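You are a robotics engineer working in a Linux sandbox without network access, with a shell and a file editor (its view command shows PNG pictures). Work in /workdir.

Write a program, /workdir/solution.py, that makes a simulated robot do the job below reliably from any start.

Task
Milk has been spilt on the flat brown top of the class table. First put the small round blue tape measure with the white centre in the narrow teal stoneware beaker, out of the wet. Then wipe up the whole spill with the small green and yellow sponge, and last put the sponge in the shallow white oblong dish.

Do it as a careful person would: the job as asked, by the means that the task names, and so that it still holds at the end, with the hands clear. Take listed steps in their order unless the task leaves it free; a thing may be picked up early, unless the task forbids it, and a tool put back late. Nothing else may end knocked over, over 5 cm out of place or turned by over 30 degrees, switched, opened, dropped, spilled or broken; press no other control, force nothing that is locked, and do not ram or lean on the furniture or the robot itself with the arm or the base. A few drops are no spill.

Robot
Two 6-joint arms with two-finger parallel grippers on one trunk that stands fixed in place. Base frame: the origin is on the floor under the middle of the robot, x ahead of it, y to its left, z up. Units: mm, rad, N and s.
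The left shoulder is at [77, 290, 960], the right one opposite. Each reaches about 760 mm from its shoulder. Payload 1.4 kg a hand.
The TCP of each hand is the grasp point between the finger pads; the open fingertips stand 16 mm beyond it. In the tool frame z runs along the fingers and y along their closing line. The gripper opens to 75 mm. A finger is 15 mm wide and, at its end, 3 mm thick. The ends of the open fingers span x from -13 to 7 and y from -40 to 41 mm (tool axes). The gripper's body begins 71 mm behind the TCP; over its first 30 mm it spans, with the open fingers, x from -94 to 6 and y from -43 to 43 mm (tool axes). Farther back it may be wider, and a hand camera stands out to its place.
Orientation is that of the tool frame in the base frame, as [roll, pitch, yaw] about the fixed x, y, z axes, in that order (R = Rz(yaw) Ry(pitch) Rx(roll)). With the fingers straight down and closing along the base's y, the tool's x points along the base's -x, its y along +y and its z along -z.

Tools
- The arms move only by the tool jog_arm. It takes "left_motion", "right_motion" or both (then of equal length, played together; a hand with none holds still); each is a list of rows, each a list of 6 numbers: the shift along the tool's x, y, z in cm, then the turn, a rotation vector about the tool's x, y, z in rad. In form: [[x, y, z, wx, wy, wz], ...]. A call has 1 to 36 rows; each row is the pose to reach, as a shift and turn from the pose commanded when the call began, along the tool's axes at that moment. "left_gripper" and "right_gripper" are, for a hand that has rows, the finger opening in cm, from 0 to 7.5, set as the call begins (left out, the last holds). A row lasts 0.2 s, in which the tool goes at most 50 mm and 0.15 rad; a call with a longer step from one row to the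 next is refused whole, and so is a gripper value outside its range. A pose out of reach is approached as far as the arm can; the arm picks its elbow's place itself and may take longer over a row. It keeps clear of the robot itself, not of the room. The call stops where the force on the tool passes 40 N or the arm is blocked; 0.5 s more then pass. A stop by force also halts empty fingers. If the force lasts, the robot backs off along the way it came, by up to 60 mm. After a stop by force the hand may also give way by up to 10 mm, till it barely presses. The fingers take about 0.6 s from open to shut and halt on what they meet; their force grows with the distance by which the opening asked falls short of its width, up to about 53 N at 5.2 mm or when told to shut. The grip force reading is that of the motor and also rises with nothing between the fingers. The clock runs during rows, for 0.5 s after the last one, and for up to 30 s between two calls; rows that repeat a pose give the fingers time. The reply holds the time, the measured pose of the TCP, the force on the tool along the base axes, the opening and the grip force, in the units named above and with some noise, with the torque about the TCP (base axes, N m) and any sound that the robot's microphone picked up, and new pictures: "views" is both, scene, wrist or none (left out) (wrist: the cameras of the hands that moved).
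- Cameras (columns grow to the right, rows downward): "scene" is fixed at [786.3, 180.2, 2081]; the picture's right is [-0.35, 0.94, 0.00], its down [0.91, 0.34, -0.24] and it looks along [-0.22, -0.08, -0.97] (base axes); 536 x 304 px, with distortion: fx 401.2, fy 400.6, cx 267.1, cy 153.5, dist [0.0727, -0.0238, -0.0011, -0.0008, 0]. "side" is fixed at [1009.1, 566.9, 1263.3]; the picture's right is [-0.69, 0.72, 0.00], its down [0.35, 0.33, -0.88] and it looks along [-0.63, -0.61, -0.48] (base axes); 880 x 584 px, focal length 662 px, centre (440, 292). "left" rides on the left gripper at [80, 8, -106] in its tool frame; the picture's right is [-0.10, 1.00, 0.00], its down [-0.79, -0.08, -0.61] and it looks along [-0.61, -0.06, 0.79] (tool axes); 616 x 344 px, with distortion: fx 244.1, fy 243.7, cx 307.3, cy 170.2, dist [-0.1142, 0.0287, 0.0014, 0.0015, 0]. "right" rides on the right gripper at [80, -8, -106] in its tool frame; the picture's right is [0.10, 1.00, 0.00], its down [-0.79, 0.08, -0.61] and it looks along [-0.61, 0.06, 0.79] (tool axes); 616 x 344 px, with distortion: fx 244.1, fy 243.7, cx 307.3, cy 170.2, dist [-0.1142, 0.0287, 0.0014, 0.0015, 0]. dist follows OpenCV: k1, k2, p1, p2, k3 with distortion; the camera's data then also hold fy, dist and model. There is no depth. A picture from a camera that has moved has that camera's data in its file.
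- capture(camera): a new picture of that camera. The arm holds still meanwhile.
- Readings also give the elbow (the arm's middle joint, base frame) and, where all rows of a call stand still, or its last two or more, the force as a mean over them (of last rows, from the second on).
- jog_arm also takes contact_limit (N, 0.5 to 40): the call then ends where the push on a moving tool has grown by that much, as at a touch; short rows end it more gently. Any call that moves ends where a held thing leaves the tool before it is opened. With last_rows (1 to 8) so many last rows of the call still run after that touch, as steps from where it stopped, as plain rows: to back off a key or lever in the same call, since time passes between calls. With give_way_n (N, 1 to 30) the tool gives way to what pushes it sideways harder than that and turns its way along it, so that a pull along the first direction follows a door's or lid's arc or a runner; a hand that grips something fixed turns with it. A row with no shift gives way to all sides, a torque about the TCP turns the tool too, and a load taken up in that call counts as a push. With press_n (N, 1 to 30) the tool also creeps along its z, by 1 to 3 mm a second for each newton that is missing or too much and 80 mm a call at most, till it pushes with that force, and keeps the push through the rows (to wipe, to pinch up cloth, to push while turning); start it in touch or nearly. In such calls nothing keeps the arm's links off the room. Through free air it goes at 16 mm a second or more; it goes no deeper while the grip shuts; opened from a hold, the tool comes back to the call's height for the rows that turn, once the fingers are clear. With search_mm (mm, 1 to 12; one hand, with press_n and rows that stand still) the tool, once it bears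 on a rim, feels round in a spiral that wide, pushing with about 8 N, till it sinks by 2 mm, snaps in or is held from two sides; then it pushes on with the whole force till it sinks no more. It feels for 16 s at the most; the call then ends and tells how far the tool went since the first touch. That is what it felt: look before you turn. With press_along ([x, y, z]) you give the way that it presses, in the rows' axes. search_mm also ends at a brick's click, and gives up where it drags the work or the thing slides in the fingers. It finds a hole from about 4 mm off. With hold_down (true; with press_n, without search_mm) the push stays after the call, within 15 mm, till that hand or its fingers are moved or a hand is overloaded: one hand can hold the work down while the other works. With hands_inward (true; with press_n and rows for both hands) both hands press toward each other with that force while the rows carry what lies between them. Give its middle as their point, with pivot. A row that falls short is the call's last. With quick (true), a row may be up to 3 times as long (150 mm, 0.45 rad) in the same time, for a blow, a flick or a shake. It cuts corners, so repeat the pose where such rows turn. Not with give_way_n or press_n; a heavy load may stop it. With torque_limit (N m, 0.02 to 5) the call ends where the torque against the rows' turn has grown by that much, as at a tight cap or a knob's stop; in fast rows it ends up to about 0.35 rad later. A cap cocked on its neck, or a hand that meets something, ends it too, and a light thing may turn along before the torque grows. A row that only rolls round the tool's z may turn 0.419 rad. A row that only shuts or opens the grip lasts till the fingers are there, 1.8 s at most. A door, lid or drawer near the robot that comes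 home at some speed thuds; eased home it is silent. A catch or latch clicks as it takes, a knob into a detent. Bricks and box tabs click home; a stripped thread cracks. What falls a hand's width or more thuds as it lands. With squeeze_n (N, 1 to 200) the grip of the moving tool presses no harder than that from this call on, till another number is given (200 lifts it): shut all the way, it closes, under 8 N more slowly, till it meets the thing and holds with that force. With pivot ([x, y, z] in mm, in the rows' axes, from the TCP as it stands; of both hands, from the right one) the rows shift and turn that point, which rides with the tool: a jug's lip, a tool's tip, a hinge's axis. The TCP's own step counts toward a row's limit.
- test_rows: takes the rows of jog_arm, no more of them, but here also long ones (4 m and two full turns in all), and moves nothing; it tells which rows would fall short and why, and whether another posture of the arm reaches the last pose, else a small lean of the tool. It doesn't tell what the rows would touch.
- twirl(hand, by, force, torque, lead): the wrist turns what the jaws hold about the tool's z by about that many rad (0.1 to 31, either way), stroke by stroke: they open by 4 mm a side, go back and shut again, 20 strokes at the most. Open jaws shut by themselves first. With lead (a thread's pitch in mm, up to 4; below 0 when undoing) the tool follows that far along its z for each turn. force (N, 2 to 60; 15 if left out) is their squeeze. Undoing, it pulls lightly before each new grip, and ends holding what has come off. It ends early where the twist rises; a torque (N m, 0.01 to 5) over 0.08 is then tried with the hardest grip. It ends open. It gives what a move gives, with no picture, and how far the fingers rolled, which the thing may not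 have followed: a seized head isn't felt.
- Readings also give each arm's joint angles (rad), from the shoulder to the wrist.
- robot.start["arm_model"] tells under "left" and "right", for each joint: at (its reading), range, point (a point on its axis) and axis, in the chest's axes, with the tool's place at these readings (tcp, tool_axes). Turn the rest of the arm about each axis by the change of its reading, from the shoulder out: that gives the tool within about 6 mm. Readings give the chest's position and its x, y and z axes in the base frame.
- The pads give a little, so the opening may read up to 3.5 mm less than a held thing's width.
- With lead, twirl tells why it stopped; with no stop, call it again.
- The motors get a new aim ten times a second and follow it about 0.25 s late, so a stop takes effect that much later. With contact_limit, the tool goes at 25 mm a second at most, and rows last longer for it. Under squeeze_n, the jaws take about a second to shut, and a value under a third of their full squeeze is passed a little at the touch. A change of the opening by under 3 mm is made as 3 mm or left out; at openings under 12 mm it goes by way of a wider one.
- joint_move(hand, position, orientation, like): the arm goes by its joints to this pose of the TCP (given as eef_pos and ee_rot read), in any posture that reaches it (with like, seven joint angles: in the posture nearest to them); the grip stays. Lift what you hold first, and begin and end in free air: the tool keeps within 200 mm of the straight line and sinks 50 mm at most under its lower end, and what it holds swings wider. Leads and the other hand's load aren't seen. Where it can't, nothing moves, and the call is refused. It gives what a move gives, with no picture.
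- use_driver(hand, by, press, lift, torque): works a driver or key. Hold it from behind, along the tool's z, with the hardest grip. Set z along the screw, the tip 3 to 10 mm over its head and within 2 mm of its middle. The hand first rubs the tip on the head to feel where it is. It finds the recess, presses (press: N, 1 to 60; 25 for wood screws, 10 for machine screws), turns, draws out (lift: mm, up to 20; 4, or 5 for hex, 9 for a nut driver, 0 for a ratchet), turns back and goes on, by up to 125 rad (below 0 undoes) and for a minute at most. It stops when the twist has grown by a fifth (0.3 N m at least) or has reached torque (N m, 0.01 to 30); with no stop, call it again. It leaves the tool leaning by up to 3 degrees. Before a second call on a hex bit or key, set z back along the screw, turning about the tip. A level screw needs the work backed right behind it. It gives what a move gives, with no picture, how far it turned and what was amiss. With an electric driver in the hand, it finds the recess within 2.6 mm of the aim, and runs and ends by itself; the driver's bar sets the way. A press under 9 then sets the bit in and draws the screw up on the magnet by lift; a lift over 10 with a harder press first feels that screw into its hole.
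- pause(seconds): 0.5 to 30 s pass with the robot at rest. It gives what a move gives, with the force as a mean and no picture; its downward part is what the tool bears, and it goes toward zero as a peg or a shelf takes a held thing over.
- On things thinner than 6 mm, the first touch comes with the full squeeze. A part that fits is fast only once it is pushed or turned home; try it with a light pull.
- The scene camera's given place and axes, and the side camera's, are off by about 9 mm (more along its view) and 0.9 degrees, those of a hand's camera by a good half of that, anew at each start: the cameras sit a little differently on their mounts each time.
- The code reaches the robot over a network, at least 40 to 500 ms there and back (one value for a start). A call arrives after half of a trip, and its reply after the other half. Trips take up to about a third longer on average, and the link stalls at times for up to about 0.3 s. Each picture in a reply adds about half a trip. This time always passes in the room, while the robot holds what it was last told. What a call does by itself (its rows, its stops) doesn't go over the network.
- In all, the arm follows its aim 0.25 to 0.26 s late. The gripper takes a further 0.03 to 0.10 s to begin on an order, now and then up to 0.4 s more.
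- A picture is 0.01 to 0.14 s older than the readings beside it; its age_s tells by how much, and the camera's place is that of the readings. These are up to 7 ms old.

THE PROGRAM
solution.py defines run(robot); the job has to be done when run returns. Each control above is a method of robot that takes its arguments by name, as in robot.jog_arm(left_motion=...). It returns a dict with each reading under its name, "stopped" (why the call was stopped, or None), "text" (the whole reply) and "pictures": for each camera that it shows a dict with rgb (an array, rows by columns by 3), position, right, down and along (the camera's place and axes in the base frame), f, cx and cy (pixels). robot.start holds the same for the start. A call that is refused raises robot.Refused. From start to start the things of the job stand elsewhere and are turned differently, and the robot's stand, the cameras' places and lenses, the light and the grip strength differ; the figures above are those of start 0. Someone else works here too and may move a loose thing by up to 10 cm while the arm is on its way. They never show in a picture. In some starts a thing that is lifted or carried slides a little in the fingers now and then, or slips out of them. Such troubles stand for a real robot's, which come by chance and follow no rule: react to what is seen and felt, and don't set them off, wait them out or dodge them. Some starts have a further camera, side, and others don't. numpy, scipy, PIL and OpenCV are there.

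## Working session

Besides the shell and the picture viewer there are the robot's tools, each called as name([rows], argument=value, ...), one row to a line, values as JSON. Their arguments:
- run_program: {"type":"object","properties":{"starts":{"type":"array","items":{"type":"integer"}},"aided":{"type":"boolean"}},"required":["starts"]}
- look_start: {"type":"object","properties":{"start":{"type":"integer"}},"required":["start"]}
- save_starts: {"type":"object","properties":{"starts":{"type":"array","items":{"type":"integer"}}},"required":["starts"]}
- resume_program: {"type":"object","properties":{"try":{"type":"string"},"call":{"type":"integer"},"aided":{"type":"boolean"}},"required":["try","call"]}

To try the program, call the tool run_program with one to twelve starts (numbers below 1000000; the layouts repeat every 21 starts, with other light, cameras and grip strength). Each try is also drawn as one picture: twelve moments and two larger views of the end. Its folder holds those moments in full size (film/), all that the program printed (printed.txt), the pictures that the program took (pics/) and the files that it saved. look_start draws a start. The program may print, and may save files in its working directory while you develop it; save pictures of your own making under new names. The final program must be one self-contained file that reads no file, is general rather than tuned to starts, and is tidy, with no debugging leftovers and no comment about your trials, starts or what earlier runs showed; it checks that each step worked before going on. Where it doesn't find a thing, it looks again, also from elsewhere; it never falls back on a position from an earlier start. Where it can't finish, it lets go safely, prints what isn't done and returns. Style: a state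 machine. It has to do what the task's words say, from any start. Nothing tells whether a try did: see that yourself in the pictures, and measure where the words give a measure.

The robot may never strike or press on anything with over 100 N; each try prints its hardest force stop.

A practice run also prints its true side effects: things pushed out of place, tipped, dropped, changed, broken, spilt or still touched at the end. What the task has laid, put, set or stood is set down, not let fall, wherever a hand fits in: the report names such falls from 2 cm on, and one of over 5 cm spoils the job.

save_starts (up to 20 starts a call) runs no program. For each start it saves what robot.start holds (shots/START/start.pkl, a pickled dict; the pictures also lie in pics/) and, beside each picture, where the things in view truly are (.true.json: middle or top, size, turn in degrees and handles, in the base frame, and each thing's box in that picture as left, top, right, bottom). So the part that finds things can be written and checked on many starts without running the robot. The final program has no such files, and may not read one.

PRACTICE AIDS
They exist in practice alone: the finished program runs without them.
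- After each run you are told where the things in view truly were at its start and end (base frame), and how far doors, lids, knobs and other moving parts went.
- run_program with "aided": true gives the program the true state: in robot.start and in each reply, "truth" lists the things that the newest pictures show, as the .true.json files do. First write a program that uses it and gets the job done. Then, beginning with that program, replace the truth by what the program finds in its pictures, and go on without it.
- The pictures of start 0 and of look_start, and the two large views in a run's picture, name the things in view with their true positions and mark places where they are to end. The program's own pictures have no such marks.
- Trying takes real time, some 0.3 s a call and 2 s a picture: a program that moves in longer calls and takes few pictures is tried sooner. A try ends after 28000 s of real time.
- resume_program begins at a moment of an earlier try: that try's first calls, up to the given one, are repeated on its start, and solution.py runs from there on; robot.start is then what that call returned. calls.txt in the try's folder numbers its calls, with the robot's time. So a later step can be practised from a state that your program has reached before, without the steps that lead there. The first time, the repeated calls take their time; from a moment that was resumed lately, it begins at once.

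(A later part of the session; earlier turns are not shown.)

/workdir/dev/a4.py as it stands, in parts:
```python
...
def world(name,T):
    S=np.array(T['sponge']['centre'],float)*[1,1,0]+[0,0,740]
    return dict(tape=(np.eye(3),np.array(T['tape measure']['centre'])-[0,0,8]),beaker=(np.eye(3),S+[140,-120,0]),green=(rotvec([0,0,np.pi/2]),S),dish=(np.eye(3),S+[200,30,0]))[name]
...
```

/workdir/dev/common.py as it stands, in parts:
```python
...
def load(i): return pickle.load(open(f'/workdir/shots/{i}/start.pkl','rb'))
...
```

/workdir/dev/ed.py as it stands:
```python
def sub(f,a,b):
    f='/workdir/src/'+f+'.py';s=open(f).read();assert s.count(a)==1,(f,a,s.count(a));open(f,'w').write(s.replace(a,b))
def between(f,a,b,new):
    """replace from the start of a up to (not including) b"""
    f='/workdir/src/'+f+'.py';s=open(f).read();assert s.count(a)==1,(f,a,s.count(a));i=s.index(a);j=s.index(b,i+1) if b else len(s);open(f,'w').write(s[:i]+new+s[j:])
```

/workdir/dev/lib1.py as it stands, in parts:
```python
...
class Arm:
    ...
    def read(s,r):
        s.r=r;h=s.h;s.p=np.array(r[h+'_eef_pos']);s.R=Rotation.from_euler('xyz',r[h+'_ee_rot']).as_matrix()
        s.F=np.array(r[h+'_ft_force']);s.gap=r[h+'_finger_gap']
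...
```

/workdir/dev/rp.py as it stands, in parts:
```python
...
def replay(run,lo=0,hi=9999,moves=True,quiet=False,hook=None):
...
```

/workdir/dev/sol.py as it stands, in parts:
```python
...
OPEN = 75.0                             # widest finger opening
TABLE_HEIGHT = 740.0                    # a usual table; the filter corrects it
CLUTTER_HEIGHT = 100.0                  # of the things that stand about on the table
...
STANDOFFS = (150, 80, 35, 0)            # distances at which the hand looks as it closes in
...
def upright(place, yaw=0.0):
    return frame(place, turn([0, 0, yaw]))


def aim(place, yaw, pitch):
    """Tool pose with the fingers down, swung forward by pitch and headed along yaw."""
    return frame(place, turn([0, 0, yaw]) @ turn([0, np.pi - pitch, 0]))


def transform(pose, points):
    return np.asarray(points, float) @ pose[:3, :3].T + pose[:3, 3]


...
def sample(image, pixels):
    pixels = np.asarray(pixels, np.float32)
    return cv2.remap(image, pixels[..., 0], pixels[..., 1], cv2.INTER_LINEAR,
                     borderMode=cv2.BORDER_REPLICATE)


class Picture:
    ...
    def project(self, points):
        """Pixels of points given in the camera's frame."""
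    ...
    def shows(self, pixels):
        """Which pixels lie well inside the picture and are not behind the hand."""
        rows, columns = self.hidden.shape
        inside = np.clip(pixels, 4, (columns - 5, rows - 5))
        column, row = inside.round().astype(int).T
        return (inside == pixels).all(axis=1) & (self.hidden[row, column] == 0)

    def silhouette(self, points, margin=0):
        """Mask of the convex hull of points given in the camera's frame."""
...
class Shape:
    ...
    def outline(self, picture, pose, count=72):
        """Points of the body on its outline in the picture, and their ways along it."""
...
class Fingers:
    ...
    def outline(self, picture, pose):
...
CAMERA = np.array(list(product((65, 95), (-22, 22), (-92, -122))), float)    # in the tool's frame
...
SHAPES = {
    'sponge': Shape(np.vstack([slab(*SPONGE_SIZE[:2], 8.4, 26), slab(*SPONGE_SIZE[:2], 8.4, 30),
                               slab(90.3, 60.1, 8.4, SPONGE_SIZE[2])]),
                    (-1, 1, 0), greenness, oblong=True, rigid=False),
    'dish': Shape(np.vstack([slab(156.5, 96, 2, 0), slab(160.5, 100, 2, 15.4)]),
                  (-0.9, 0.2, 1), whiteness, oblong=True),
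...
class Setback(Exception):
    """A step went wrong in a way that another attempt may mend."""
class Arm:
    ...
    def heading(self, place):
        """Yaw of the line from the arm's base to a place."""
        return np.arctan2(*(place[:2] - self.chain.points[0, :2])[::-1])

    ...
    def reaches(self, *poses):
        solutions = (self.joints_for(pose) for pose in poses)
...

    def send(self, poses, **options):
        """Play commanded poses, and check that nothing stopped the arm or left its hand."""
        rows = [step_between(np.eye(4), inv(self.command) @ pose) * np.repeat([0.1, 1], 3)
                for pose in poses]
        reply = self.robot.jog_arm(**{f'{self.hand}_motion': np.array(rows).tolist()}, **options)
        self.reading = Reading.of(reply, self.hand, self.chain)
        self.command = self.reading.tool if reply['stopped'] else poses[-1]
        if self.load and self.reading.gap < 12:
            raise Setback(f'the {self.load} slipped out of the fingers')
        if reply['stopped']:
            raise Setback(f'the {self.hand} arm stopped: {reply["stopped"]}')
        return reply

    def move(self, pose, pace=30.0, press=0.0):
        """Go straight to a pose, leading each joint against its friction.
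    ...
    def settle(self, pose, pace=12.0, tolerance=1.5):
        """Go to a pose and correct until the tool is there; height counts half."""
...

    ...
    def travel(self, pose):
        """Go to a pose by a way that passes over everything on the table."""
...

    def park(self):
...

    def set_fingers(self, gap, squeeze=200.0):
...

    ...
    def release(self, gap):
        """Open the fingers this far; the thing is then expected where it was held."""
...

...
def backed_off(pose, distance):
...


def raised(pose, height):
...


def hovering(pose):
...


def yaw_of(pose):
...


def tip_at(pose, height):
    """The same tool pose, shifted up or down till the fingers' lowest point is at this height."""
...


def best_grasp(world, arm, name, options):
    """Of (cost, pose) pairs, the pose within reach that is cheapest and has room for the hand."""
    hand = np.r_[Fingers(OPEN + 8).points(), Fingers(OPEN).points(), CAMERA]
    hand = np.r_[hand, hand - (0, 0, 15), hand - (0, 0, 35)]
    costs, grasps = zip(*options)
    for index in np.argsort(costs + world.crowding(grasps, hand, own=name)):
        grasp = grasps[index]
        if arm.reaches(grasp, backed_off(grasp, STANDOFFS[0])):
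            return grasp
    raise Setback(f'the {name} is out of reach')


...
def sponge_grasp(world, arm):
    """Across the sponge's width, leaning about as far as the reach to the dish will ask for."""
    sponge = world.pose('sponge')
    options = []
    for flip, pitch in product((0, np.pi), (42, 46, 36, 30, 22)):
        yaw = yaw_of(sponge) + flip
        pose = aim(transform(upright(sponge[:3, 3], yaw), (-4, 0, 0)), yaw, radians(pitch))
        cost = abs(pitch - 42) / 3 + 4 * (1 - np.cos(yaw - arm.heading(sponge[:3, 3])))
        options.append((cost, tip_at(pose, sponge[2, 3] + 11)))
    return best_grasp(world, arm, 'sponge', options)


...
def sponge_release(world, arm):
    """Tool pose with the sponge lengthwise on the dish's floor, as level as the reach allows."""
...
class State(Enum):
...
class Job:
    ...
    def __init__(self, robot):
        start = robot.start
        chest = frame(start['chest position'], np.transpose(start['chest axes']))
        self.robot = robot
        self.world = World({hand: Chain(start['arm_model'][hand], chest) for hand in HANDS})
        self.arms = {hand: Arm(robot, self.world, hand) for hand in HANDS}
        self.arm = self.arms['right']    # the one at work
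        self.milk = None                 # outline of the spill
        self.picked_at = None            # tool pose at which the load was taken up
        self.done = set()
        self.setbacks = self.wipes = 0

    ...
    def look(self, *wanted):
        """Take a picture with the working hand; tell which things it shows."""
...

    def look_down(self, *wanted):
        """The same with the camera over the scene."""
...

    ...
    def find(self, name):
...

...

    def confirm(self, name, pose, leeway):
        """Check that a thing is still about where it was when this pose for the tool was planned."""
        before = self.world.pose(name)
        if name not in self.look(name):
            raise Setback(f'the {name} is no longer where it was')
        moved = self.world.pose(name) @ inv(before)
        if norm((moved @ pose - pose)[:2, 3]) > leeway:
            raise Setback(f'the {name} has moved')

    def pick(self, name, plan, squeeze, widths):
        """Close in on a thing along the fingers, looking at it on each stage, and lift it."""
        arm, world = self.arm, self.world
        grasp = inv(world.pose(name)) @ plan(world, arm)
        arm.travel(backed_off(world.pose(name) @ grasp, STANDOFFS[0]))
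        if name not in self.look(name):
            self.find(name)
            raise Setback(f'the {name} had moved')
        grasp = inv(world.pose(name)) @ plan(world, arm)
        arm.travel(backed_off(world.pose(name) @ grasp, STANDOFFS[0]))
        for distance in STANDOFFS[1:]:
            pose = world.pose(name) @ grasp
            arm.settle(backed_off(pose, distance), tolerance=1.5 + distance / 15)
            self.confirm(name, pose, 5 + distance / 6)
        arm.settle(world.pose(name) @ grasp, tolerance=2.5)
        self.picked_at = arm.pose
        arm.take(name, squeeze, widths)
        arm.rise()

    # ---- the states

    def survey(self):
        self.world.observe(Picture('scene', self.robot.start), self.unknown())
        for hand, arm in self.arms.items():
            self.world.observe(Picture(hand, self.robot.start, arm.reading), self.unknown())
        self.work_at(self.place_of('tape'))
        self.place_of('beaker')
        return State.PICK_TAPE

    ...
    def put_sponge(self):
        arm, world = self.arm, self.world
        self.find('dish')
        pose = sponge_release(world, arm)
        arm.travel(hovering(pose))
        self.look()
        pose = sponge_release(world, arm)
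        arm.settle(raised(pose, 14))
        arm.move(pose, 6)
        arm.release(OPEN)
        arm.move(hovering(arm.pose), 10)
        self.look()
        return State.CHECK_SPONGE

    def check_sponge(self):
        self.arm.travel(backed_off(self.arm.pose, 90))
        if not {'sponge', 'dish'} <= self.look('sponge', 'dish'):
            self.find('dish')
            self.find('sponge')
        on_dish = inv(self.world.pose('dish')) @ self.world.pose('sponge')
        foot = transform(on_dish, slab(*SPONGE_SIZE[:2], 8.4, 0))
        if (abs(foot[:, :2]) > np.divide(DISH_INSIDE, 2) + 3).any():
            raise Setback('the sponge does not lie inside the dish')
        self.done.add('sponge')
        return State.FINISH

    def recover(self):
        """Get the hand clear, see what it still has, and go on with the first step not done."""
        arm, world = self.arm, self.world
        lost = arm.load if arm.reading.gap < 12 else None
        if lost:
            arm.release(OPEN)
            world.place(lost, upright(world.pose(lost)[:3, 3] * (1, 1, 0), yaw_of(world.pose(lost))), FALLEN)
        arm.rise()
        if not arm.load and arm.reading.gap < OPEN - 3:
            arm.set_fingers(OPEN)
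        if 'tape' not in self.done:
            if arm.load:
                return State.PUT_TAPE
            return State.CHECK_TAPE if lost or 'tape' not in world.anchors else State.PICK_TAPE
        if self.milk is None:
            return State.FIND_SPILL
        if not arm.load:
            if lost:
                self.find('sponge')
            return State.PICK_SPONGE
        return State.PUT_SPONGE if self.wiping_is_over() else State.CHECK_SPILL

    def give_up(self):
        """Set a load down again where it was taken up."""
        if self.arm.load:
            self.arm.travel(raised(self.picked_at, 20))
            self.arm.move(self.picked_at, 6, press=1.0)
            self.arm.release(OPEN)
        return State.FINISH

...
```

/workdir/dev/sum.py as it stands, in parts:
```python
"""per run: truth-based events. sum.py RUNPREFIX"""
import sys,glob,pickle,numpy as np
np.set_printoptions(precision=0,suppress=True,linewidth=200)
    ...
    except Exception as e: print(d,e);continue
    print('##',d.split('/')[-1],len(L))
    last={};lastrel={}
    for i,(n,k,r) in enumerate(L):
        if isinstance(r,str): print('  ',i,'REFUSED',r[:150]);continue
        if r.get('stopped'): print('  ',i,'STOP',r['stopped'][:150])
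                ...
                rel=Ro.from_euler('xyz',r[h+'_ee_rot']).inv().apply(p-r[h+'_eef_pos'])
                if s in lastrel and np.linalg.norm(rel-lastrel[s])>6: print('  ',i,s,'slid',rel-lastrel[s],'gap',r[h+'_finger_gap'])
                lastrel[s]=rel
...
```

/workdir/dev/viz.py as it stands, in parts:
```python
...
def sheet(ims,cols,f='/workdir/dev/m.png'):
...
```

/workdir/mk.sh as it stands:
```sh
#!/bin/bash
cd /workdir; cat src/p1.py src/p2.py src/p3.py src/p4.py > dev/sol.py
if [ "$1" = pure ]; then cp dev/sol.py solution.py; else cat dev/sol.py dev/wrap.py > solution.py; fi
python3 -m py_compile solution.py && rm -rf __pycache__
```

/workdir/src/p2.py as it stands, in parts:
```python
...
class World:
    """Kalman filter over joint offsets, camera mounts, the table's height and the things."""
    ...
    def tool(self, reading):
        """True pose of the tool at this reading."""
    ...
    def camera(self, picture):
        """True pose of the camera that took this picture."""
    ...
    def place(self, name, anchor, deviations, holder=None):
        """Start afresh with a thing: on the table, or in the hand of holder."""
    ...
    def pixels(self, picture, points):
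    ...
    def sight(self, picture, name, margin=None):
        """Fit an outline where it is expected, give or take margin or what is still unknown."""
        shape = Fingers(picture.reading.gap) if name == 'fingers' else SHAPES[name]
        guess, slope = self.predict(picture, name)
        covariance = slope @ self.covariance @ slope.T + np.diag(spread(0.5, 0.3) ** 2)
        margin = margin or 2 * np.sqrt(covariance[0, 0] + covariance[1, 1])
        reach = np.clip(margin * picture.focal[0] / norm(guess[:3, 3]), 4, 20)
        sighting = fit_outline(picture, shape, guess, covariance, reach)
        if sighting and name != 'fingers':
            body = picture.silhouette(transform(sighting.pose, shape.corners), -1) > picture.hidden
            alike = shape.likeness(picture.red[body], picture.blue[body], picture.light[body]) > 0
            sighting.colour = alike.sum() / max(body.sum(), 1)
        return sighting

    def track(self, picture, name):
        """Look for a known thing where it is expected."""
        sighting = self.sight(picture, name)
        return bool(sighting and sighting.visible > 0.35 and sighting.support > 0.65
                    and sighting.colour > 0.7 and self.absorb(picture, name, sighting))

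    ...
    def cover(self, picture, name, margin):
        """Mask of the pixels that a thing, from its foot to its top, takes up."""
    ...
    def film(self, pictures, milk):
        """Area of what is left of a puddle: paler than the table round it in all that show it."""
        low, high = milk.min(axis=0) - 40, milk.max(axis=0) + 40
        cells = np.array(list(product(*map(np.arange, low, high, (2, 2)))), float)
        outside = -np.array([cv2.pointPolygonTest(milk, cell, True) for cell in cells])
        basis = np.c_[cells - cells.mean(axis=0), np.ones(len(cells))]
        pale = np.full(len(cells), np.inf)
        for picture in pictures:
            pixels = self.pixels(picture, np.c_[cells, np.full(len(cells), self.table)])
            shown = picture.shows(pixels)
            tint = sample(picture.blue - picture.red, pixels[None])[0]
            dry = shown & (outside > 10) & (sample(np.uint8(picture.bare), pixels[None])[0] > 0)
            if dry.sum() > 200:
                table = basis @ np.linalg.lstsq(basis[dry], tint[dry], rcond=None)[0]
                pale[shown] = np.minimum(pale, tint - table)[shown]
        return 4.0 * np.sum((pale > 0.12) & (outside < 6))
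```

```bash
cd /workdir/dev && python3 sum.py 015 | cut -c1-140; python3 rp.py 015_start12 0 175 -m | awk '/film/ || /PUT_SPONGE/{f=1} /film/{print;f=0} f' | cut -c1-170 | head -50
```

```text
## 015_start10 134
   30 tape released at [649. -50. 759.] from [648. -52. 823.]
   52 sponge slid [-3.  5.  3.] gap 26.9
   54 sponge slid [-1. -9. -2.] gap 26.9
   56 sponge slid [5. 5. 2.] gap 26.9
   58 sponge slid [-5.  0. -7.] gap 27.4
   59 sponge slid [-0.  8.  4.] gap 27.2
   60 sponge slid [ -0. -15.  -1.] gap 27.4
   61 sponge slid [-0. 17. -0.] gap 27.4
   62 sponge slid [  0. -17.  -1.] gap 27.4
   63 sponge slid [-0. 17.  0.] gap 27.4
   64 sponge slid [ -1. -18.   0.] gap 27.4
   65 sponge slid [ 1. 17.  2.] gap 27.2
   66 sponge slid [ -1. -16.  -1.] gap 27.2
   67 sponge slid [ 2. 17.  2.] gap 27.2
   68 sponge slid [ -2. -18.  -2.] gap 27.2
   69 sponge slid [ 2. 17.  2.] gap 27.2
   70 sponge slid [ -1. -17.  -3.] gap 27.2
   71 sponge slid [6. 8. 5.] gap 26.9
   73 sponge slid [-3.  6. -1.] gap 26.9
   75 sponge slid [ -2. -11.  -1.] gap 26.9
   77 sponge slid [5. 5. 1.] gap 26.9
   79 sponge slid [-5.  0. -6.] gap 27.4
   80 sponge slid [ 0. 10.  4.] gap 27.2
   81 sponge slid [ -0. -16.  -1.] gap 27.2
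   82 sponge slid [ 1. 17. -1.] gap 27.4
   83 sponge slid [ -0. -17.   0.] gap 27.4
   84 sponge slid [ 0. 18.  0.] gap 27.4
   85 sponge slid [ -0. -17.  -0.] gap 27.2
   86 sponge slid [ 1. 17.  1.] gap 27.2
   87 sponge slid [ -1. -16.  -0.] gap 27.2
   88 sponge slid [ 1. 16.  2.] gap 27.2
   89 sponge slid [ -1. -18.  -3.] gap 27.2
   90 sponge slid [ 1. 18.  3.] gap 27.2
   91 sponge slid [ -2. -17.  -3.] gap 27.2
   92 sponge slid [7. 8. 4.] gap 26.9
   96 sponge slid [ -2. -11.  -1.] gap 26.9
   98 sponge slid [4. 5. 2.] gap 26.9
   100 sponge slid [-6.  1. -7.] gap 27.4
   101 sponge slid [0. 8. 4.] gap 27.2
   102 sponge slid [ -0. -15.  -1.] gap 27.2
   103 sponge slid [ 0. 17. -0.] gap 27.4
   104 sponge slid [ -0. -18.  -0.] gap 27.2
   105 sponge slid [ 1. 18. -0.] gap 27.4
   106 sponge slid [ -1. -18.   0.] gap 27.2
   107 sponge slid [ 0. 18.  2.] gap 27.2
   108 sponge slid [  0. -18.  -1.] gap 27.2
   109 sponge slid [ 0. 18.  2.] gap 27.2
   110 sponge slid [ -1. -18.  -2.] gap 27.2
   111 sponge slid [ 2. 18.  2.] gap 27.2
   112 sponge slid [ -1. -18.  -3.] gap 27.2
   113 sponge slid [6. 9. 5.] gap 26.9
   117 sponge slid [ -2. -10.  -2.] gap 26.9
   119 sponge slid [3. 6. 1.] gap 26.9
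   127 sponge released at [711.  99. 762.] from [710.  99. 767.]
## 015_start11 129
   25 tape released at [650. -50. 760.] from [646. -51. 829.]
   54 sponge slid [-4. -1. -5.] gap 33.2
   56 sponge slid [ -0. -12.  -1.] gap 33.0
   57 sponge slid [-0. 12. -1.] gap 33.0
   58 sponge slid [  0. -11.   1.] gap 33.0
   59 sponge slid [ 0. 11. -1.] gap 33.0
   60 sponge slid [ -0. -12.   1.] gap 33.0
   61 sponge slid [-0. 11.  0.] gap 33.0
   62 sponge slid [  0. -11.   0.] gap 33.0
   63 sponge slid [-1. 11.  1.] gap 33.0
   64 sponge slid [  0. -11.  -0.] gap 33.0
   65 sponge slid [ 0. 10. -0.] gap 33.0
   66 sponge slid [ -0. -11.   0.] gap 33.0
   67 sponge slid [6. 7. 4.] gap 32.8
   75 sponge slid [-5. -1. -6.] gap 33.2
   77 sponge slid [  0. -10.   0.] gap 33.0
   78 sponge slid [-0. 11. -1.] gap 33.0
   79 sponge slid [ -0. -11.   2.] gap 33.0
   80 sponge slid [ 0. 12. -1.] gap 33.0
   81 sponge slid [  1. -12.   0.] gap 33.0
   82 sponge slid [-0. 12.  0.] gap 33.0
   83 sponge slid [ -0. -12.   0.] gap 33.0
   84 sponge slid [-0. 11.  0.] gap 33.0
   85 sponge slid [ -0. -11.  -1.] gap 33.0
   86 sponge slid [-0. 10.  1.] gap 33.0
   87 sponge slid [ -0. -10.  -1.] gap 33.0
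   88 sponge slid [7. 7. 4.] gap 32.8
   96 sponge slid [-5. -3. -7.] gap 33.2
   97 sponge slid [-0.  7.  3.] gap 33.0
   98 sponge slid [  0. -11.  -1.] gap 33.0
   99 sponge slid [ 0. 11. -1.] gap 33.0
   100 sponge slid [  0. -11.   1.] gap 33.0
   101 sponge slid [-0. 12.  0.] gap 33.0
   102 sponge slid [ -0. -12.   0.] gap 33.0
   103 sponge slid [ 1. 12.  1.] gap 33.0
   104 sponge slid [  0. -12.  -1.] gap 33.0
   105 sponge slid [-0. 12.  1.] gap 33.0
   106 sponge slid [ -0. -12.  -0.] gap 33.0
   107 sponge slid [-1. 10.  1.] gap 33.0
   108 sponge slid [  0. -10.  -1.] gap 33.0
   109 sponge slid [6. 7. 4.] gap 32.8
   122 sponge released at [706.  98. 762.] from [704.  98. 768.]
## 015_start12 484
   32 tape released at [650. -50. 760.] from [648. -52. 825.]
   54 sponge slid [-5. 11.  6.] gap 27.0
   56 sponge slid [ -3. -12.  -2.] gap 27.0
   58 sponge slid [6. 5. 3.] gap 27.0
   60 sponge slid [-5.  1. -6.] gap 27.5
   61 sponge slid [ 1. 10.  4.] gap 27.4
   62 sponge slid [ -2. -16.  -2.] gap 27.4
   63 sponge slid [ 2. 17.  0.] gap 27.4
   64 sponge slid [ -1. -18.  -1.] gap 27.4
   65 sponge slid [ 1. 19.  1.] gap 27.4
   66 sponge slid [ -2. -18.  -2.] gap 27.4
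   67 sponge slid [ 2. 18.  4.] gap 27.4
   68 sponge slid [ -2. -18.  -3.] gap 27.4
   69 sponge slid [ 3. 18.  4.] gap 27.4
   70 sponge slid [ -3. -18.  -3.] gap 27.4
   71 sponge slid [ 2. 18.  4.] gap 27.4
   72 sponge slid [ -3. -19.  -5.] gap 27.4
   73 sponge slid [8. 8. 6.] gap 27.0
   75 sponge slid [-2.  7.  0.] gap 27.0
   77 sponge slid [ -4. -13.  -2.] gap 27.0
   79 sponge slid [7. 5. 2.] gap 27.0
   81 sponge slid [-6.  1. -6.] gap 27.4
   82 sponge slid [ 2. 10.  3.] gap 27.4
   83 sponge slid [ -2. -17.  -2.] gap 27.4
   84 sponge slid [ 2. 18.  1.] gap 27.4
   85 sponge slid [ -2. -18.  -1.] gap 27.4
   86 sponge slid [ 2. 18.  1.] gap 27.4
   87 sponge slid [ -2. -18.  -1.] gap 27.4
   88 sponge slid [ 3. 18.  2.] gap 27.4
   89 sponge slid [ -2. -18.  -2.] gap 27.4
   90 sponge slid [ 2. 18.  4.] gap 27.4
   91 sponge slid [ -2. -18.  -4.] gap 27.4
   92 sponge slid [ 3. 17.  4.] gap 27.4
   93 sponge slid [ -3. -18.  -4.] gap 27.4
   94 sponge slid [7. 8. 6.] gap 27.0
   96 sponge slid [-3.  7. -1.] gap 27.0
   98 sponge slid [ -4. -12.  -2.] gap 27.0
   100 sponge slid [6. 5. 2.] gap 27.0
   102 sponge slid [-6.  2. -7.] gap 27.4
   103 sponge slid [ 1. 10.  3.] gap 27.4
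   104 sponge slid [ -3. -17.  -2.] gap 27.4
   105 sponge slid [ 2. 18.  1.] gap 27.4
   106 sponge slid [ -2. -18.  -1.] gap 27.4
   107 sponge slid [ 2. 18.  1.] gap 27.4
   108 sponge slid [ -2. -19.  -0.] gap 27.4
   109 sponge slid [ 2. 19.  3.] gap 27.4
   110 sponge slid [ -2. -19.  -2.] gap 27.4
   111 sponge slid [ 3. 19.  3.] gap 27.4
   112 sponge slid [ -3. -19.  -3.] gap 27.4
   113 sponge slid [ 3. 19.  3.] gap 27.2
   114 sponge slid [ -3. -19.  -4.] gap 27.4
   115 sponge slid [8. 7. 5.] gap 27.0
   117 sponge slid [-3.  8. -0.] gap 25.8
   119 sponge slid [ -4. -13.  -2.] gap 25.8
   121 sponge slid [6. 6. 2.] gap 25.8
   123 sponge slid [1. 6. 4.] gap 25.8
   128 sponge released at [706.  97. 762.] from [705.  98. 767.]
   129 sponge moved [706.  97. 762.] -> [691.  92. 780.]
   131 sponge moved [691.  92. 780.] -> [684.  88. 767.]
   165 sponge moved [684.  88. 767.] -> [690.  88. 768.]
   167 sponge moved [691.  88. 769.] -> [695. 105. 779.]
   167 dish moved [709. 100. 746.] -> [709.  94. 746.]
## 015_start7 145
   7 tape moved [ 411. -158.  748.] -> [ 437. -119.  748.]
   42 tape released at [651. -51. 760.] from [648. -51. 827.]
   66 sponge slid [-2. -6. -2.] gap 27.9
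   70 sponge slid [-4.  1. -6.] gap 28.1
   71 sponge slid [-0.  7.  3.] gap 28.0
   72 sponge slid [ -1. -15.  -2.] gap 28.0
   73 sponge slid [ 0. 16.  0.] gap 28.1
   74 sponge slid [ -0. -16.  -1.] gap 28.0
   75 sponge slid [ 1. 17.  0.] gap 28.1
   76 sponge slid [ -1. -17.  -0.] gap 28.0
   77 sponge slid [ 1. 17.  2.] gap 28.0
   78 sponge slid [ -0. -16.  -1.] gap 28.0
   79 sponge slid [ 1. 15.  3.] gap 28.0
   80 sponge slid [ -0. -16.  -4.] gap 28.0
   81 sponge slid [ 1. 15.  4.] gap 28.0
   82 sponge slid [ -1. -15.  -3.] gap 28.0
   83 sponge slid [5. 8. 4.] gap 27.9
   87 sponge slid [-2. -6. -2.] gap 27.9
   91 sponge slid [-3. -1. -5.] gap 28.1
   92 sponge slid [-0.  9.  3.] gap 28.0
   93 sponge slid [ -1. -15.  -1.] gap 28.0
   94 sponge slid [ 0. 16.  0.] gap 28.0
   95 sponge slid [ -1. -16.  -1.] gap 28.0
   96 sponge slid [ 1. 17.  1.] gap 28.0
   97 sponge slid [ -0. -17.  -0.] gap 28.0
   98 sponge slid [ 1. 17.  2.] gap 28.0
   99 sponge slid [ -0. -18.  -1.] gap 27.9
   100 sponge slid [ 1. 16.  3.] gap 27.9
   101 sponge slid [ -1. -17.  -4.] gap 28.0
   102 sponge slid [ 1. 17.  4.] gap 27.9
   103 sponge slid [ -1. -17.  -3.] gap 27.9
   104 sponge slid [6. 8. 4.] gap 27.9
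   108 sponge slid [-2. -7. -2.] gap 27.9
   112 sponge slid [-4.  0. -6.] gap 28.1
   113 sponge slid [-0.  8.  4.] gap 28.0
   114 sponge slid [ -0. -15.  -2.] gap 27.9
   115 sponge slid [-0. 17.  0.] gap 28.0
   116 sponge slid [ -0. -18.  -0.] gap 27.9
   117 sponge slid [-0. 18.  1.] gap 28.0
   118 sponge slid [  0. -18.  -1.] gap 28.0
   119 sponge slid [ 1. 17.  2.] gap 28.0
   120 sponge slid [ -0. -16.  -1.] gap 27.9
   121 sponge slid [ 0. 16.  4.] gap 27.9
   122 sponge slid [ -1. -17.  -3.] gap 27.9
   123 sponge slid [ 1. 17.  3.] gap 27.9
   124 sponge slid [ -2. -17.  -3.] gap 27.9
   125 sponge slid [6. 8. 5.] gap 27.7
   129 sponge slid [-2. -6. -1.] gap 27.7
   138 sponge released at [718.  97. 762.] from [715.  96. 770.]
## 015_start8 139
   35 tape released at [649. -49. 758.] from [647. -51. 830.]
   58 sponge slid [-3.  6.  1.] gap 29.5
   60 sponge slid [-1. -7. -0.] gap 29.5
   64 sponge slid [-4. -1. -6.] gap 30.0
   65 sponge slid [-0. 10.  2.] gap 29.7
   66 sponge slid [ -0. -15.  -0.] gap 29.7
   67 sponge slid [ 1. 15. -1.] gap 29.8
   68 sponge slid [ -1. -16.   1.] gap 29.7
   69 sponge slid [ 1. 16. -1.] gap 29.8
   70 sponge slid [ -1. -16.   0.] gap 29.7
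   71 sponge slid [ 1. 15.  1.] gap 29.7
   72 sponge slid [ -1. -15.  -0.] gap 29.7
   73 sponge slid [ 1. 15.  1.] gap 29.7
   74 sponge slid [ -1. -15.  -1.] gap 29.7
   75 sponge slid [ 1. 15.  1.] gap 29.7
   76 sponge slid [ -1. -15.  -2.] gap 29.7
   77 sponge slid [7. 7. 5.] gap 29.5
   81 sponge slid [-1. -8.  0.] gap 29.5
   85 sponge slid [-4.  1. -6.] gap 30.0
   86 sponge slid [-1.  8.  1.] gap 29.7
   87 sponge slid [ -1. -15.  -1.] gap 29.8
   88 sponge slid [ 0. 15. -1.] gap 29.8
   89 sponge slid [ -0. -16.   0.] gap 29.8
   90 sponge slid [ 1. 15. -1.] gap 29.8
   91 sponge slid [ -1. -15.   1.] gap 29.7
   92 sponge slid [ 1. 15.  0.] gap 29.7
   93 sponge slid [ -1. -15.  -1.] gap 29.8
   94 sponge slid [ 2. 15.  1.] gap 29.7
   95 sponge slid [ -2. -15.  -1.] gap 29.7
   96 sponge slid [ 1. 15.  1.] gap 29.7
   97 sponge slid [ -1. -15.  -2.] gap 29.8
   98 sponge slid [6. 8. 5.] gap 29.5
   102 sponge slid [ 0. -7. -1.] gap 29.5
   106 sponge slid [-4. -0. -5.] gap 30.0
   107 sponge slid [-1.  8.  2.] gap 29.7
   108 sponge slid [ -1. -15.  -0.] gap 29.7
   109 sponge slid [ 1. 15. -1.] gap 29.8
   110 sponge slid [ -0. -15.   1.] gap 29.7
   111 sponge slid [ 1. 15. -1.] gap 29.8
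   112 sponge slid [ -1. -16.   1.] gap 29.7
   113 sponge slid [ 1. 16. -0.] gap 29.7
   114 sponge slid [ -1. -16.   0.] gap 29.7
   115 sponge slid [ 1. 16.  1.] gap 29.7
   116 sponge slid [ -1. -16.  -0.] gap 29.7
   117 sponge slid [ 1. 15.  1.] gap 29.7
   118 sponge slid [ -1. -16.  -2.] gap 29.7
   119 sponge slid [6. 8. 5.] gap 29.5
   123 sponge slid [-1. -7. -0.] gap 29.5
   132 sponge released at [709.  97. 762.] from [708.  98. 769.]
## 015_start9 151
   7 tape moved [ 391. -162.  748.] -> [414. -96. 748.]
   21 tape slid [3. 6. 5.] gap 51.1
   41 tape released at [650. -51. 759.] from [644. -53. 818.]
   71 sponge slid [-1. -6. -2.] gap 28.9
   75 sponge slid [-4.  2. -5.] gap 29.2
   76 sponge slid [-1.  8.  3.] gap 28.9
   77 sponge slid [ -0. -14.  -1.] gap 28.9
   78 sponge slid [ 1. 14.  0.] gap 28.9
   79 sponge slid [ -1. -15.  -0.] gap 28.9
   80 sponge slid [ 1. 15.  1.] gap 28.9
   81 sponge slid [ -1. -15.  -1.] gap 28.9
   82 sponge slid [ 2. 16.  1.] gap 28.9
   83 sponge slid [ -1. -14.  -1.] gap 28.9
   84 sponge slid [ 1. 13.  3.] gap 28.9
   85 sponge slid [ -1. -14.  -2.] gap 28.9
   86 sponge slid [ 1. 14.  1.] gap 28.9
   87 sponge slid [ -1. -15.  -2.] gap 28.9
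   88 sponge slid [5. 7. 4.] gap 28.9
   92 sponge slid [-2. -6. -1.] gap 28.9
   96 sponge slid [-4. -1. -5.] gap 29.2
   97 sponge slid [1. 7. 2.] gap 28.9
   98 sponge slid [ -1. -13.  -1.] gap 28.9
   99 sponge slid [ 0. 15. -0.] gap 28.9
   100 sponge slid [ -0. -15.  -0.] gap 28.9
   101 sponge slid [ 1. 15.  0.] gap 28.9
   102 sponge slid [ -1. -16.  -0.] gap 28.9
   103 sponge slid [ 1. 15.  2.] gap 28.9
   104 sponge slid [ -1. -15.  -1.] gap 28.9
   105 sponge slid [ 1. 14.  2.] gap 28.9
   106 sponge slid [ -1. -14.  -2.] gap 28.9
   107 sponge slid [ 2. 14.  2.] gap 28.9
   108 sponge slid [ -2. -15.  -2.] gap 28.9
   109 sponge slid [6. 8. 5.] gap 28.9
   113 sponge slid [-1. -6. -1.] gap 28.9
   117 sponge slid [-5.  2. -5.] gap 28.9
   118 sponge slid [0. 7. 1.] gap 28.9
   119 sponge slid [ -1. -13.  -1.] gap 28.9
   120 sponge slid [ 1. 15. -0.] gap 28.9
   121 sponge slid [ -0. -15.  -1.] gap 28.9
   122 sponge slid [ 1. 15.  0.] gap 28.9
   123 sponge slid [ -1. -15.   0.] gap 28.9
   124 sponge slid [ 1. 15.  1.] gap 28.9
   125 sponge slid [ -1. -15.  -1.] gap 28.9
   126 sponge slid [ 1. 14.  3.] gap 28.9
   127 sponge slid [ -1. -14.  -2.] gap 28.9
   128 sponge slid [ 1. 13.  3.] gap 28.9
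   129 sponge slid [ -1. -14.  -2.] gap 28.9
   130 sponge slid [6. 7. 4.] gap 28.9
   144 sponge released at [710.  97. 762.] from [708.  98. 770.]
 57    film 5804.0
 78    film 532.0
 99    film 568.0
120    film 492.0
120 == PUT_SPONGE
122    look l  |DI 0.8/0.93/0.9 [-10.2  -1.3  -6.1] |BE 0.8/0.89/0.9 [-10.7   3.1  -4. ]
125    look l  |di 0.2/1.00/1.0  |BE 0.4/0.81/0.8 [-10.8   2.9  -3.9]
130    look l  |sp 1.0/0.12/0.2  |di 0.6/0.60/0.5  |BE 0.4/0.97/0.8 [-9.7  1.5 -4.2]
130 == CHECK_SPONGE
133    look l  |SP 1.0/0.93/1.0 [-7.9  2.1 -5.3] |di 0.7/0.75/0.6  |BE 1.0/0.97/0.9 [-8.4  3.8 -4.3]
135    look l  |SP 1.0/0.97/1.0 [-8.7  2.4 -5.2] |di 0.8/0.75/0.4  |BE 1.0/0.97/0.9 [-8.3  4.3 -4.1]
137    look l  |SP 1.0/0.97/1.0 [-8.9  2.6 -5. ] |di 0.7/0.98/0.4  |BE 0.7/0.91/0.9 [-8.5  4.  -3.8]
139    look l  |SP 1.0/0.68/1.0 [-9.4  3.  -4.7] |di 0.9/0.77/0.4  |BE 0.9/0.92/1.0 [-8.5  4.3 -3.7]
141    look l  |SP 1.0/1.00/1.0 [-9.7  3.  -4.8] |di 1.0/0.85/0.5  |BE 0.8/0.88/0.9 [-8.7  4.2 -3.7]
143    look l  |sp 0.3/0.84/1.0  |di 0.6/0.93/0.7  |BE 1.0/0.76/0.9 [-8.8  4.  -3.6]
145    look l  |SP 1.0/0.97/1.0 [-10.8   4.1  -4.5] |di 0.9/0.67/0.4  |BE 1.0/0.86/0.9 [-9.2  4.7 -3.3]
147    look l  |SP 0.4/0.81/1.0 [-10.6   3.7  -4.4] |di 0.5/0.94/0.6  |BE 0.7/0.92/1.0 [-9.2  4.3 -3.2]
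150    look r  |sp 0.7/0.61/1.0  |di 0.8/0.84/0.6  |BE 1.0/0.75/1.0 [-9.5  4.3 -3.3]
152    look r  |SP 1.0/0.65/1.0 [-11.1   3.6  -4.4] |di 0.9/0.90/0.6  |BE 0.9/0.86/0.9 [-9.9  4.2 -3.3]
154    look r  |SP 1.0/0.89/1.0 [-11.8   2.9  -3.8] |di 1.0/0.67/0.6  |BE 1.0/0.90/0.9 [-10.6   2.8  -3. ]
156    look r  |SP 0.7/0.90/1.0 [-12.    2.9  -3.8] |di 0.6/0.89/0.6  |be 0.3/0.96/0.9 
CHECK_SPONGE: the dish is not to be seen
156 == RECOVER
156 == PICK_SPONGE
159    look l  |SP 1.0/0.92/1.0 [-12.5   1.9  -3.8] |di 1.0/0.81/0.6  |BE 1.0/0.94/0.9 [-10.6   2.8  -3. ]
162    look l  |SP 1.0/0.75/1.0 [-12.9   2.5  -3.7] |di 1.0/0.62/0.6  |BE 1.0/0.99/0.9 [-10.2   3.3  -3.1]
164    look l  |SP 1.0/0.69/1.0 [-13.7   2.3  -3.6] |di 1.0/0.63/0.5  |BE 1.0/0.90/0.8 [-10.4   3.6  -3. ]
170    look l  |sp -  |di 0.9/0.78/0.7  |BE 0.4/0.71/0.8 [-10.4   3.3  -3. ]
PICK_SPONGE: the sponge is no longer where it was
170 == RECOVER
171 == PICK_SPONGE
173    look l  |sp 1.0/0.62/1.0  |DI 1.0/0.88/0.7 [-12.    2.6  -5.2] |BE 1.0/0.99/0.9 [-10.4   3.3  -3.1]
175    look l  |sp 1.0/0.35/1.0  |di 0.9/0.89/0.6  |BE 1.0/0.94/0.9 [-10.5   3.6  -3.1]
PICK_SPONGE: the sponge is not to be seen
PICK_SPONGE: the sponge is not to be seen
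PICK_SPONGE: the sponge is not to be seen
PICK_SPONGE: the sponge is not to be seen
PICK_SPONGE: the sponge is not to be seen
PICK_SPONGE: the sponge is not to be seen
PICK_SPONGE: the sponge is not to be seen
PICK_SPONGE: the sponge is not to be seen
PICK_SPONGE: the sponge is not to be seen
PICK_SPONGE: the sponge is not to be seen
PICK_SPONGE: the sponge is not to be seen
PICK_SPONGE: the sponge is not to be seen
Not done: the milk is not wiped up.
Not done: the sponge is not in the dish.
```

```bash
cd /workdir/dev && cat > t10.py <<'E'
from rp import *
import sys
from viz import sheet
ims=[]
for run in sys.argv[1:]:
    f0=World.film;cnt=[0]
    def film(self,pictures,milk):
        cnt[0]+=1
        if cnt[0]<=2:
          for p in pictures:
            low,high=milk.mean(0)-90,milk.mean(0)+90
            cells=np.array(list(product(*map(np.arange,low,high-.1,(1,1)))))
            px=self.pixels(p,np.c_[cells,np.full(len(cells),self.table)]);sh=p.shows(px).reshape(180,180)
            im=sample(p.rgb,px.reshape(180,180,2))[...,::-1]*np.where(sh,1,.5)[...,None]
            im=np.ascontiguousarray(np.uint8(im.clip(0,255)))
            cv2.polylines(im,[np.int32((milk-low)[:,::-1])],True,(0,255,0),1)
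            ims.append(im)
        v=f0(self,pictures,milk)
        if cnt[0]<=2: cv2.putText(ims[-1],f'{run[9:]} {v:.0f}',(3,12),0,.45,(0,255,255),1)
        if cnt[0]==2: raise End
        return v
    World.film=film;replay(run,quiet=True);World.film=f0
sheet(ims,8)
E
python3 t10.py 015_start{7,8,9,10,11,12}
```

```text
PICK_TAPE: the tape has moved
PICK_TAPE: the tape is no longer where it was
```

View /workdir/dev/m.png

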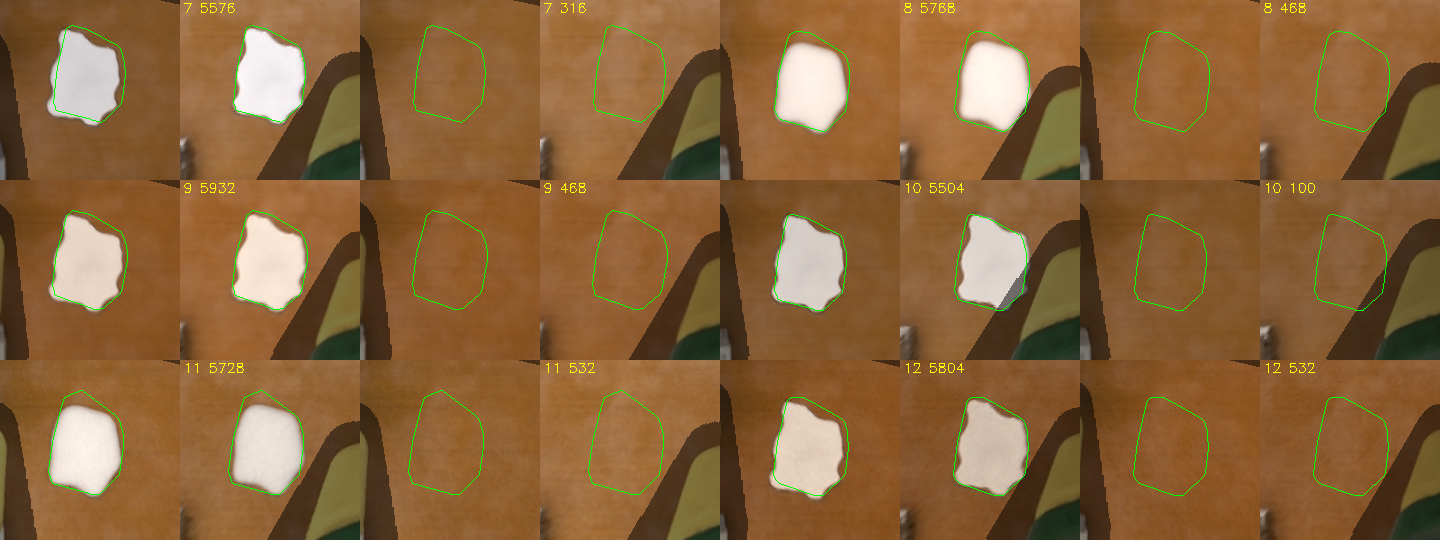

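```bash
cd /workdir/dev && for s in 12 7 8 9 10 11; do python3 rp.py 015_start$s 0 160 | awk '/PUT_SPONGE/{f=1} /CHECK_SPONGE/{f=0} f' | tail -4 | cut -c1-110; done; python3 - <<'E'
import pickle,numpy as np
L=pickle.load(open('/workdir/runs/015_start12/calls.pkl','rb'))
for i in range(126,132):
    n,k,r=L[i]
    t=[x for x in r.get('truth',[]) if x['name']=='sponge']
    print(i,r['left_eef_pos'],r['left_ee_rot'],r['left_finger_gap'],t and (t[0]['centre'],np.int32(t[0]['corners']).tolist()))
E
```

```text
126 290.3 l [684.  99. 788.] y0 p45 err [-0.1  0.5  2.1] [-0. -0. -0.] gap 25.8 
127 291.9 l [684.  99. 774.] y0 p45 err [ 1.8 -1.2  5.1] [-0. -0. -0.] gap 25.8 
129 295.9 l [664.  98. 827.] y0 p46 err [-2.3  3.9 -7.5] [ 0.  1. -0.] gap 74.6 
130    look l  |sp 1.0/0.12/0.2  |di 0.6/0.60/0.5  |BE 0.4/0.97/0.8 [-9.7  1.5 -4.2]
136 314.2 l [696. 108. 790.] y1 p48 err [-1.  -0.3  0.8] [-0. -0. -0.] gap 27.7 
137 315.9 l [696. 108. 776.] y1 p48 err [ 4.4 -2.8  5.4] [-0. -1. -0.] gap 27.7 
139 319.9 l [678. 105. 831.] y1 p49 err [ 0.4  2.4 -5.4] [0. 0. 0.] gap 74.8 
140    look l  |SP 1.0/0.93/0.9 [-2.7  7.   2.1] |di 0.5/0.63/0.6  |be 0.2/0.83/0.9 
130 288.3 l [692.  97. 784.] y-0 p48 err [-0.7 -0.9  0.3] [ 0. -0. -0.] gap 29.5 
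131 289.9 l [692.  97. 770.] y-0 p48 err [0.4 1.3 3.2] [ 0. -0.  0.] gap 29.5 
133 294.5 l [669.  97. 824.] y-0 p48 err [-1.5  1.5 -6.5] [0. 1. 0.] gap 75.0 
134    look l  |SP 1.0/0.72/0.8 [-21.3   3.    1.3] |di 0.6/0.63/0.7  |BE 0.4/0.84/0.9 [-8.6  0.7 -5.6]
142 336.4 l [690.  82. 791.] y-2 p48 err [ 0.5  0.6 -0.9] [-0. -0.  0.] gap 28.9 
143 338.3 l [690.  82. 777.] y-2 p48 err [-1.2 -1.   3.1] [ 0.  0. -0.] gap 28.9 
145 342.9 l [666.  81. 830.] y-2 p48 err [ 0.7  0.4 -5.8] [ 0.  1. -0.] gap 74.7 
146    look l  |SP 1.0/0.88/0.9 [-11.6 -17.4   0.3] |di 0.6/0.78/0.6  |BE 0.5/0.82/0.8 [-15.4 -12.   -1.3]
125 273.5 l [697. 112. 793.] y1 p48 err [0.5 0.  0.7] [-0.  0. -0.] gap 26.9 
126 275.0 l [697. 112. 779.] y1 p48 err [-0.4 -1.4  2.3] [-0.  0. -0.] gap 26.9 
128 278.7 l [673. 110. 825.] y1 p48 err [-1.5  0.  -6. ] [0. 1. 0.] gap 74.8 
129    look l  |SP 1.0/0.88/0.9 [-5.  10.6  3.9] |di 0.6/0.78/0.6  |be 0.3/0.86/0.9 
120 286.7 l [695.  98. 785.] y0 p48 err [-0.6 -0.2  0.4] [ 0.  0. -0.] gap 32.8 
121 288.4 l [695.  98. 771.] y0 p48 err [0.9 0.7 2.7] [-0. -0.  0.] gap 32.8 
123 293.6 l [673.  98. 824.] y0 p48 err [ 0.4  0.4 -6. ] [-0.  0.  0.] gap 74.6 
124    look l  |SP 1.0/0.75/0.9 [-11.2   1.8   3.9] |di 0.6/0.63/0.6  |BE 0.4/0.90/0.9 [ 1.5  2.  -2.6]
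126 [690.8, 91.6, 807.2] [3.115, 0.852, 3.117] 25.8 ([703.0, 98.0, 778.0], [[745, 131, 769], [664, 131, 765], [665, 66, 764], [745, 66, 769]])
127 [692.8, 89.8, 796.3] [3.117, 0.855, 3.119] 25.8 ([705.0, 98.0, 767.0], [[747, 130, 758], [666, 131, 755], [666, 65, 754], [747, 65, 758]])
128 [693.1, 89.9, 792.6] [3.117, 0.859, 3.121] 74.6 ([706.0, 97.0, 762.0], [[751, 128, 749], [661, 127, 749], [662, 67, 749], [751, 68, 749]])
129 [668.6, 94.1, 835.4] [3.105, 0.84, 3.11] 74.6 ([691.0, 92.0, 780.0], [[653, 129, 795], [644, 65, 791], [729, 55, 765], [738, 120, 770]])
130 [668.6, 94.1, 835.4] [3.105, 0.84, 3.11] 74.6 ([691.0, 92.0, 780.0], [[651, 128, 794], [644, 64, 790], [730, 55, 766], [737, 120, 770]])
131 [668.5, 95.1, 887.4] [3.103, 0.847, 3.112] 74.6 ([684.0, 88.0, 767.0], [[642, 124, 774], [636, 61, 760], [725, 52, 760], [731, 115, 774]])
```

```bash
cd /workdir/dev && cat > t10.py <<'E'
from rp import *
import sys,inspect,textwrap
src=textwrap.dedent(inspect.getsource(World.film)).replace("return 4.0 * np.sum((pale > 0.12) & (outside < 6))","print(run,np.percentile(pale[outside<6],(50,90,99,100)).round(2).tolist(),end=' ');return 100.")
for run in sys.argv[1:]:
    g=dict(vars(sol),run='');exec(src,g);World.film=g['film']
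    import io,contextlib
    b=io.StringIO()
    with contextlib.redirect_stdout(b): replay(run,hi=0,quiet=True)
    print(run,[l for l in b.getvalue().split('\n') if '[' in l][0][:120])
E
python3 t10.py 015_start{7,8,9,10,11} 2>&1 | grep -v Warn | cut -c1-140
```

```text
015_start7  [0.75, 0.78, 0.79, 0.79]  [-0.0, 0.1, 0.14, 0.2]  [-0.0, 0.1, 0.15, 0.19]  [-0.0, 0.1, 0.15, 0.2] Not done: the milk is
015_start8  [0.77, 0.83, 0.84, 0.84]  [0.01, 0.1, 0.16, 0.21]  [0.01, 0.11, 0.16, 0.2]  [0.01, 0.11, 0.16, 0.21] Not done: the milk
015_start9  [0.79, 0.81, 0.82, 0.82]  [0.01, 0.11, 0.15, 0.2]  [0.01, 0.11, 0.15, 0.2]  [0.01, 0.11, 0.15, 0.2] Not done: the milk 
015_start10  [0.73, 0.77, 0.91, 0.93]  [-0.01, 0.09, 0.12, 0.2]  [-0.01, 0.09, 0.12, 0.19]  [-0.0, 0.09, 0.13, 0.2] Not done: the mi
015_start11  [0.78, 0.8, 0.81, 0.81]  [0.01, 0.11, 0.15, 0.19]  [0.02, 0.11, 0.16, 0.2]  [0.02, 0.11, 0.15, 0.21] Not done: the milk
```

```bash
cd /workdir/dev && cat > t11.py <<'E'
from rp import *
np.set_printoptions(precision=2)
s0=sol.sponge_release
def sr(world,arm):
    pose=s0(world,arm);p=world.recent[-1]
    cam=inv(world.tool(p.reading))@world.camera(p)
    for up in (14,30,50,70,100):
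        out=[]
        for back in (0,15,30,50,80):
            t=backed_off(raised(pose,up),back);d=inv(t@cam)@world.pose('dish')
            pts,_=SHAPES['dish'].outline(p,d);out.append(f"{p.shows(p.project(transform(d,pts))).mean():.2f}{' ' if arm.reaches(t) else '*'}")
        print(up,*out)
    raise End
sol.sponge_release=sr
replay('015_start8',quiet=True)
E
python3 t11.py
```

```text
14 0.49  0.44  0.40  0.39  0.39 
30 0.22  0.22  0.22  0.28  0.33 
50 0.25  0.28  0.28  0.33  0.54 
70 0.32* 0.47  0.46  0.47  0.47 
100 0.33* 0.35  0.36  0.36  0.38 
```

```bash
cd /workdir/dev && python3 - <<'E'
from ed import *
sub('p2',"(pale > 0.12)","(pale > 0.27)")
sub('p2',"sighting.visible > 0.35 and","sighting.visible > 0.3 and")
sub('p2',"""            body = picture.silhouette(transform(sighting.pose, shape.corners), -1) > picture.hidden
""","""            body = picture.silhouette(transform(sighting.pose, shape.corners), -1) > picture.hidden
            if name == 'dish' and 'sponge' in self.anchors:
                body &= self.cover(picture, 'sponge', 0) == 0
""")
sub('p4',"""        if arm.reaches(grasp, backed_off(grasp, STANDOFFS[0])):
""","""        if (transform(grasp, CAMERA)[:, 2].min() > world.table + 10
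                and arm.reaches(grasp, backed_off(grasp, STANDOFFS[0]))):
""")
between('p4',"    for flip, pitch in product((0, np.pi), (42","    return best_grasp(world, arm, 'sponge'","""    for flip, pitch in product((0, np.pi), (42, 46, 36, 30, 22)):
        facing = sponge @ upright((0, 0, 0), flip)
        cost = abs(pitch - 42) / 3 + 4 * (1 - np.cos(yaw_of(facing) - arm.heading(sponge[:3, 3])))
        options.append((cost, facing @ tip_at(aim((-4, 0, 0), 0, radians(pitch)), 11)))
""")
between('p4',"    def confirm(self","    def pick(self",'''    def confirm(self, name, pose, leeway):
        """Check that a thing is still about where it was when this pose for the tool was planned.

        One that is hard to make out from close by is trusted once it was found again on its place.
        """
        before = self.world.pose(name)
        if name not in self.look(name) and norm(before[:3, 3] - self.missed_at[name]) > 8:
            self.missed_at[name] = before[:3, 3]
            raise Setback(f'the {name} is not seen where it was')
        moved = self.world.pose(name) @ inv(before)
        if norm((moved @ pose - pose)[:2, 3]) > leeway:
            raise Setback(f'the {name} has moved')

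''')
sub('p4',"""        self.done = set()
""","""        self.missed_at = dict.fromkeys(SHAPES, np.inf)    # where a close look missed a thing
        self.done = set()
""")
sub('p4',"""    # ---- the states
""",'''    def set_down(self, pose):
        """Lower the load till the tool has this pose, and let go of it.

        The fingers draw straight up and shut: if they meet the thing, it has come along.
        """
        arm = self.arm
        arm.settle(raised(pose, 14))
        arm.move(pose, 6)
        arm.release(OPEN)
        for _ in range(3):
            released = arm.pose
            for height in (15, 30, 45):
                arm.move(raised(released, height), 4)
            arm.set_fingers(0, squeeze=10)
            empty = arm.reading.gap < EMPTY
            if not empty:
                arm.move(pose, 6)
            arm.set_fingers(OPEN)
            if empty:
                return
        raise Setback('a thing sticks between the fingers')

    # ---- the states
''')
between('p4',"        pose = sponge_release(world, arm)\n        arm.travel(hovering(pose))","        on_dish = inv(","""        arm.travel(backed_off(raised(sponge_release(world, arm), 70), 30))
        self.confirm('dish', arm.pose, 12)
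        self.set_down(sponge_release(world, arm))
        return State.CHECK_SPONGE

    def check_sponge(self):
        self.arm.travel(backed_off(self.arm.pose, 100))
        seen = self.look('sponge', 'dish')
        self.arm.park()
        seen |= self.look_down('sponge', 'dish')
        for name in ('sponge', 'dish'):
            if name not in seen:
                self.find(name)
""")
sub('p4',"""            self.arm.travel(raised(self.picked_at, 20))
            self.arm.move(self.picked_at, 6, press=1.0)
            self.arm.release(OPEN)
""","""            self.arm.travel(raised(self.picked_at, 20))
            self.set_down(self.picked_at)
""")
sub('p4',"arm.reading.gap < 12","arm.reading.gap < EMPTY")
sub('p3',"self.reading.gap < 12","self.reading.gap < EMPTY")
sub('p1',"TABLE_HEIGHT = 740.0 ","EMPTY = 12.0                            # fingers that shut further hold nothing\nTABLE_HEIGHT = 740.0 ")
s=open('sum.py').read()
s=s.replace("if s in lastrel and np.linalg.norm(rel-lastrel[s])>6:","if s in lastrel and np.linalg.norm((rel-lastrel[s])*(1,0,1))>(5 if s=='tape' else 11):")
s=s.replace("print('  ',","print(' |',").replace("print('##',d.split('/')[-1],len(L))","print('\\n##',d.split('/')[-1],len(L),end='')")
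s=s.replace("import sys,glob","import functools;print=functools.partial(print,end='')\nimport sys,glob")
open('sum.py','w').write(s)
E
cd .. && ./mk.sh
```

```text
(no output)
```

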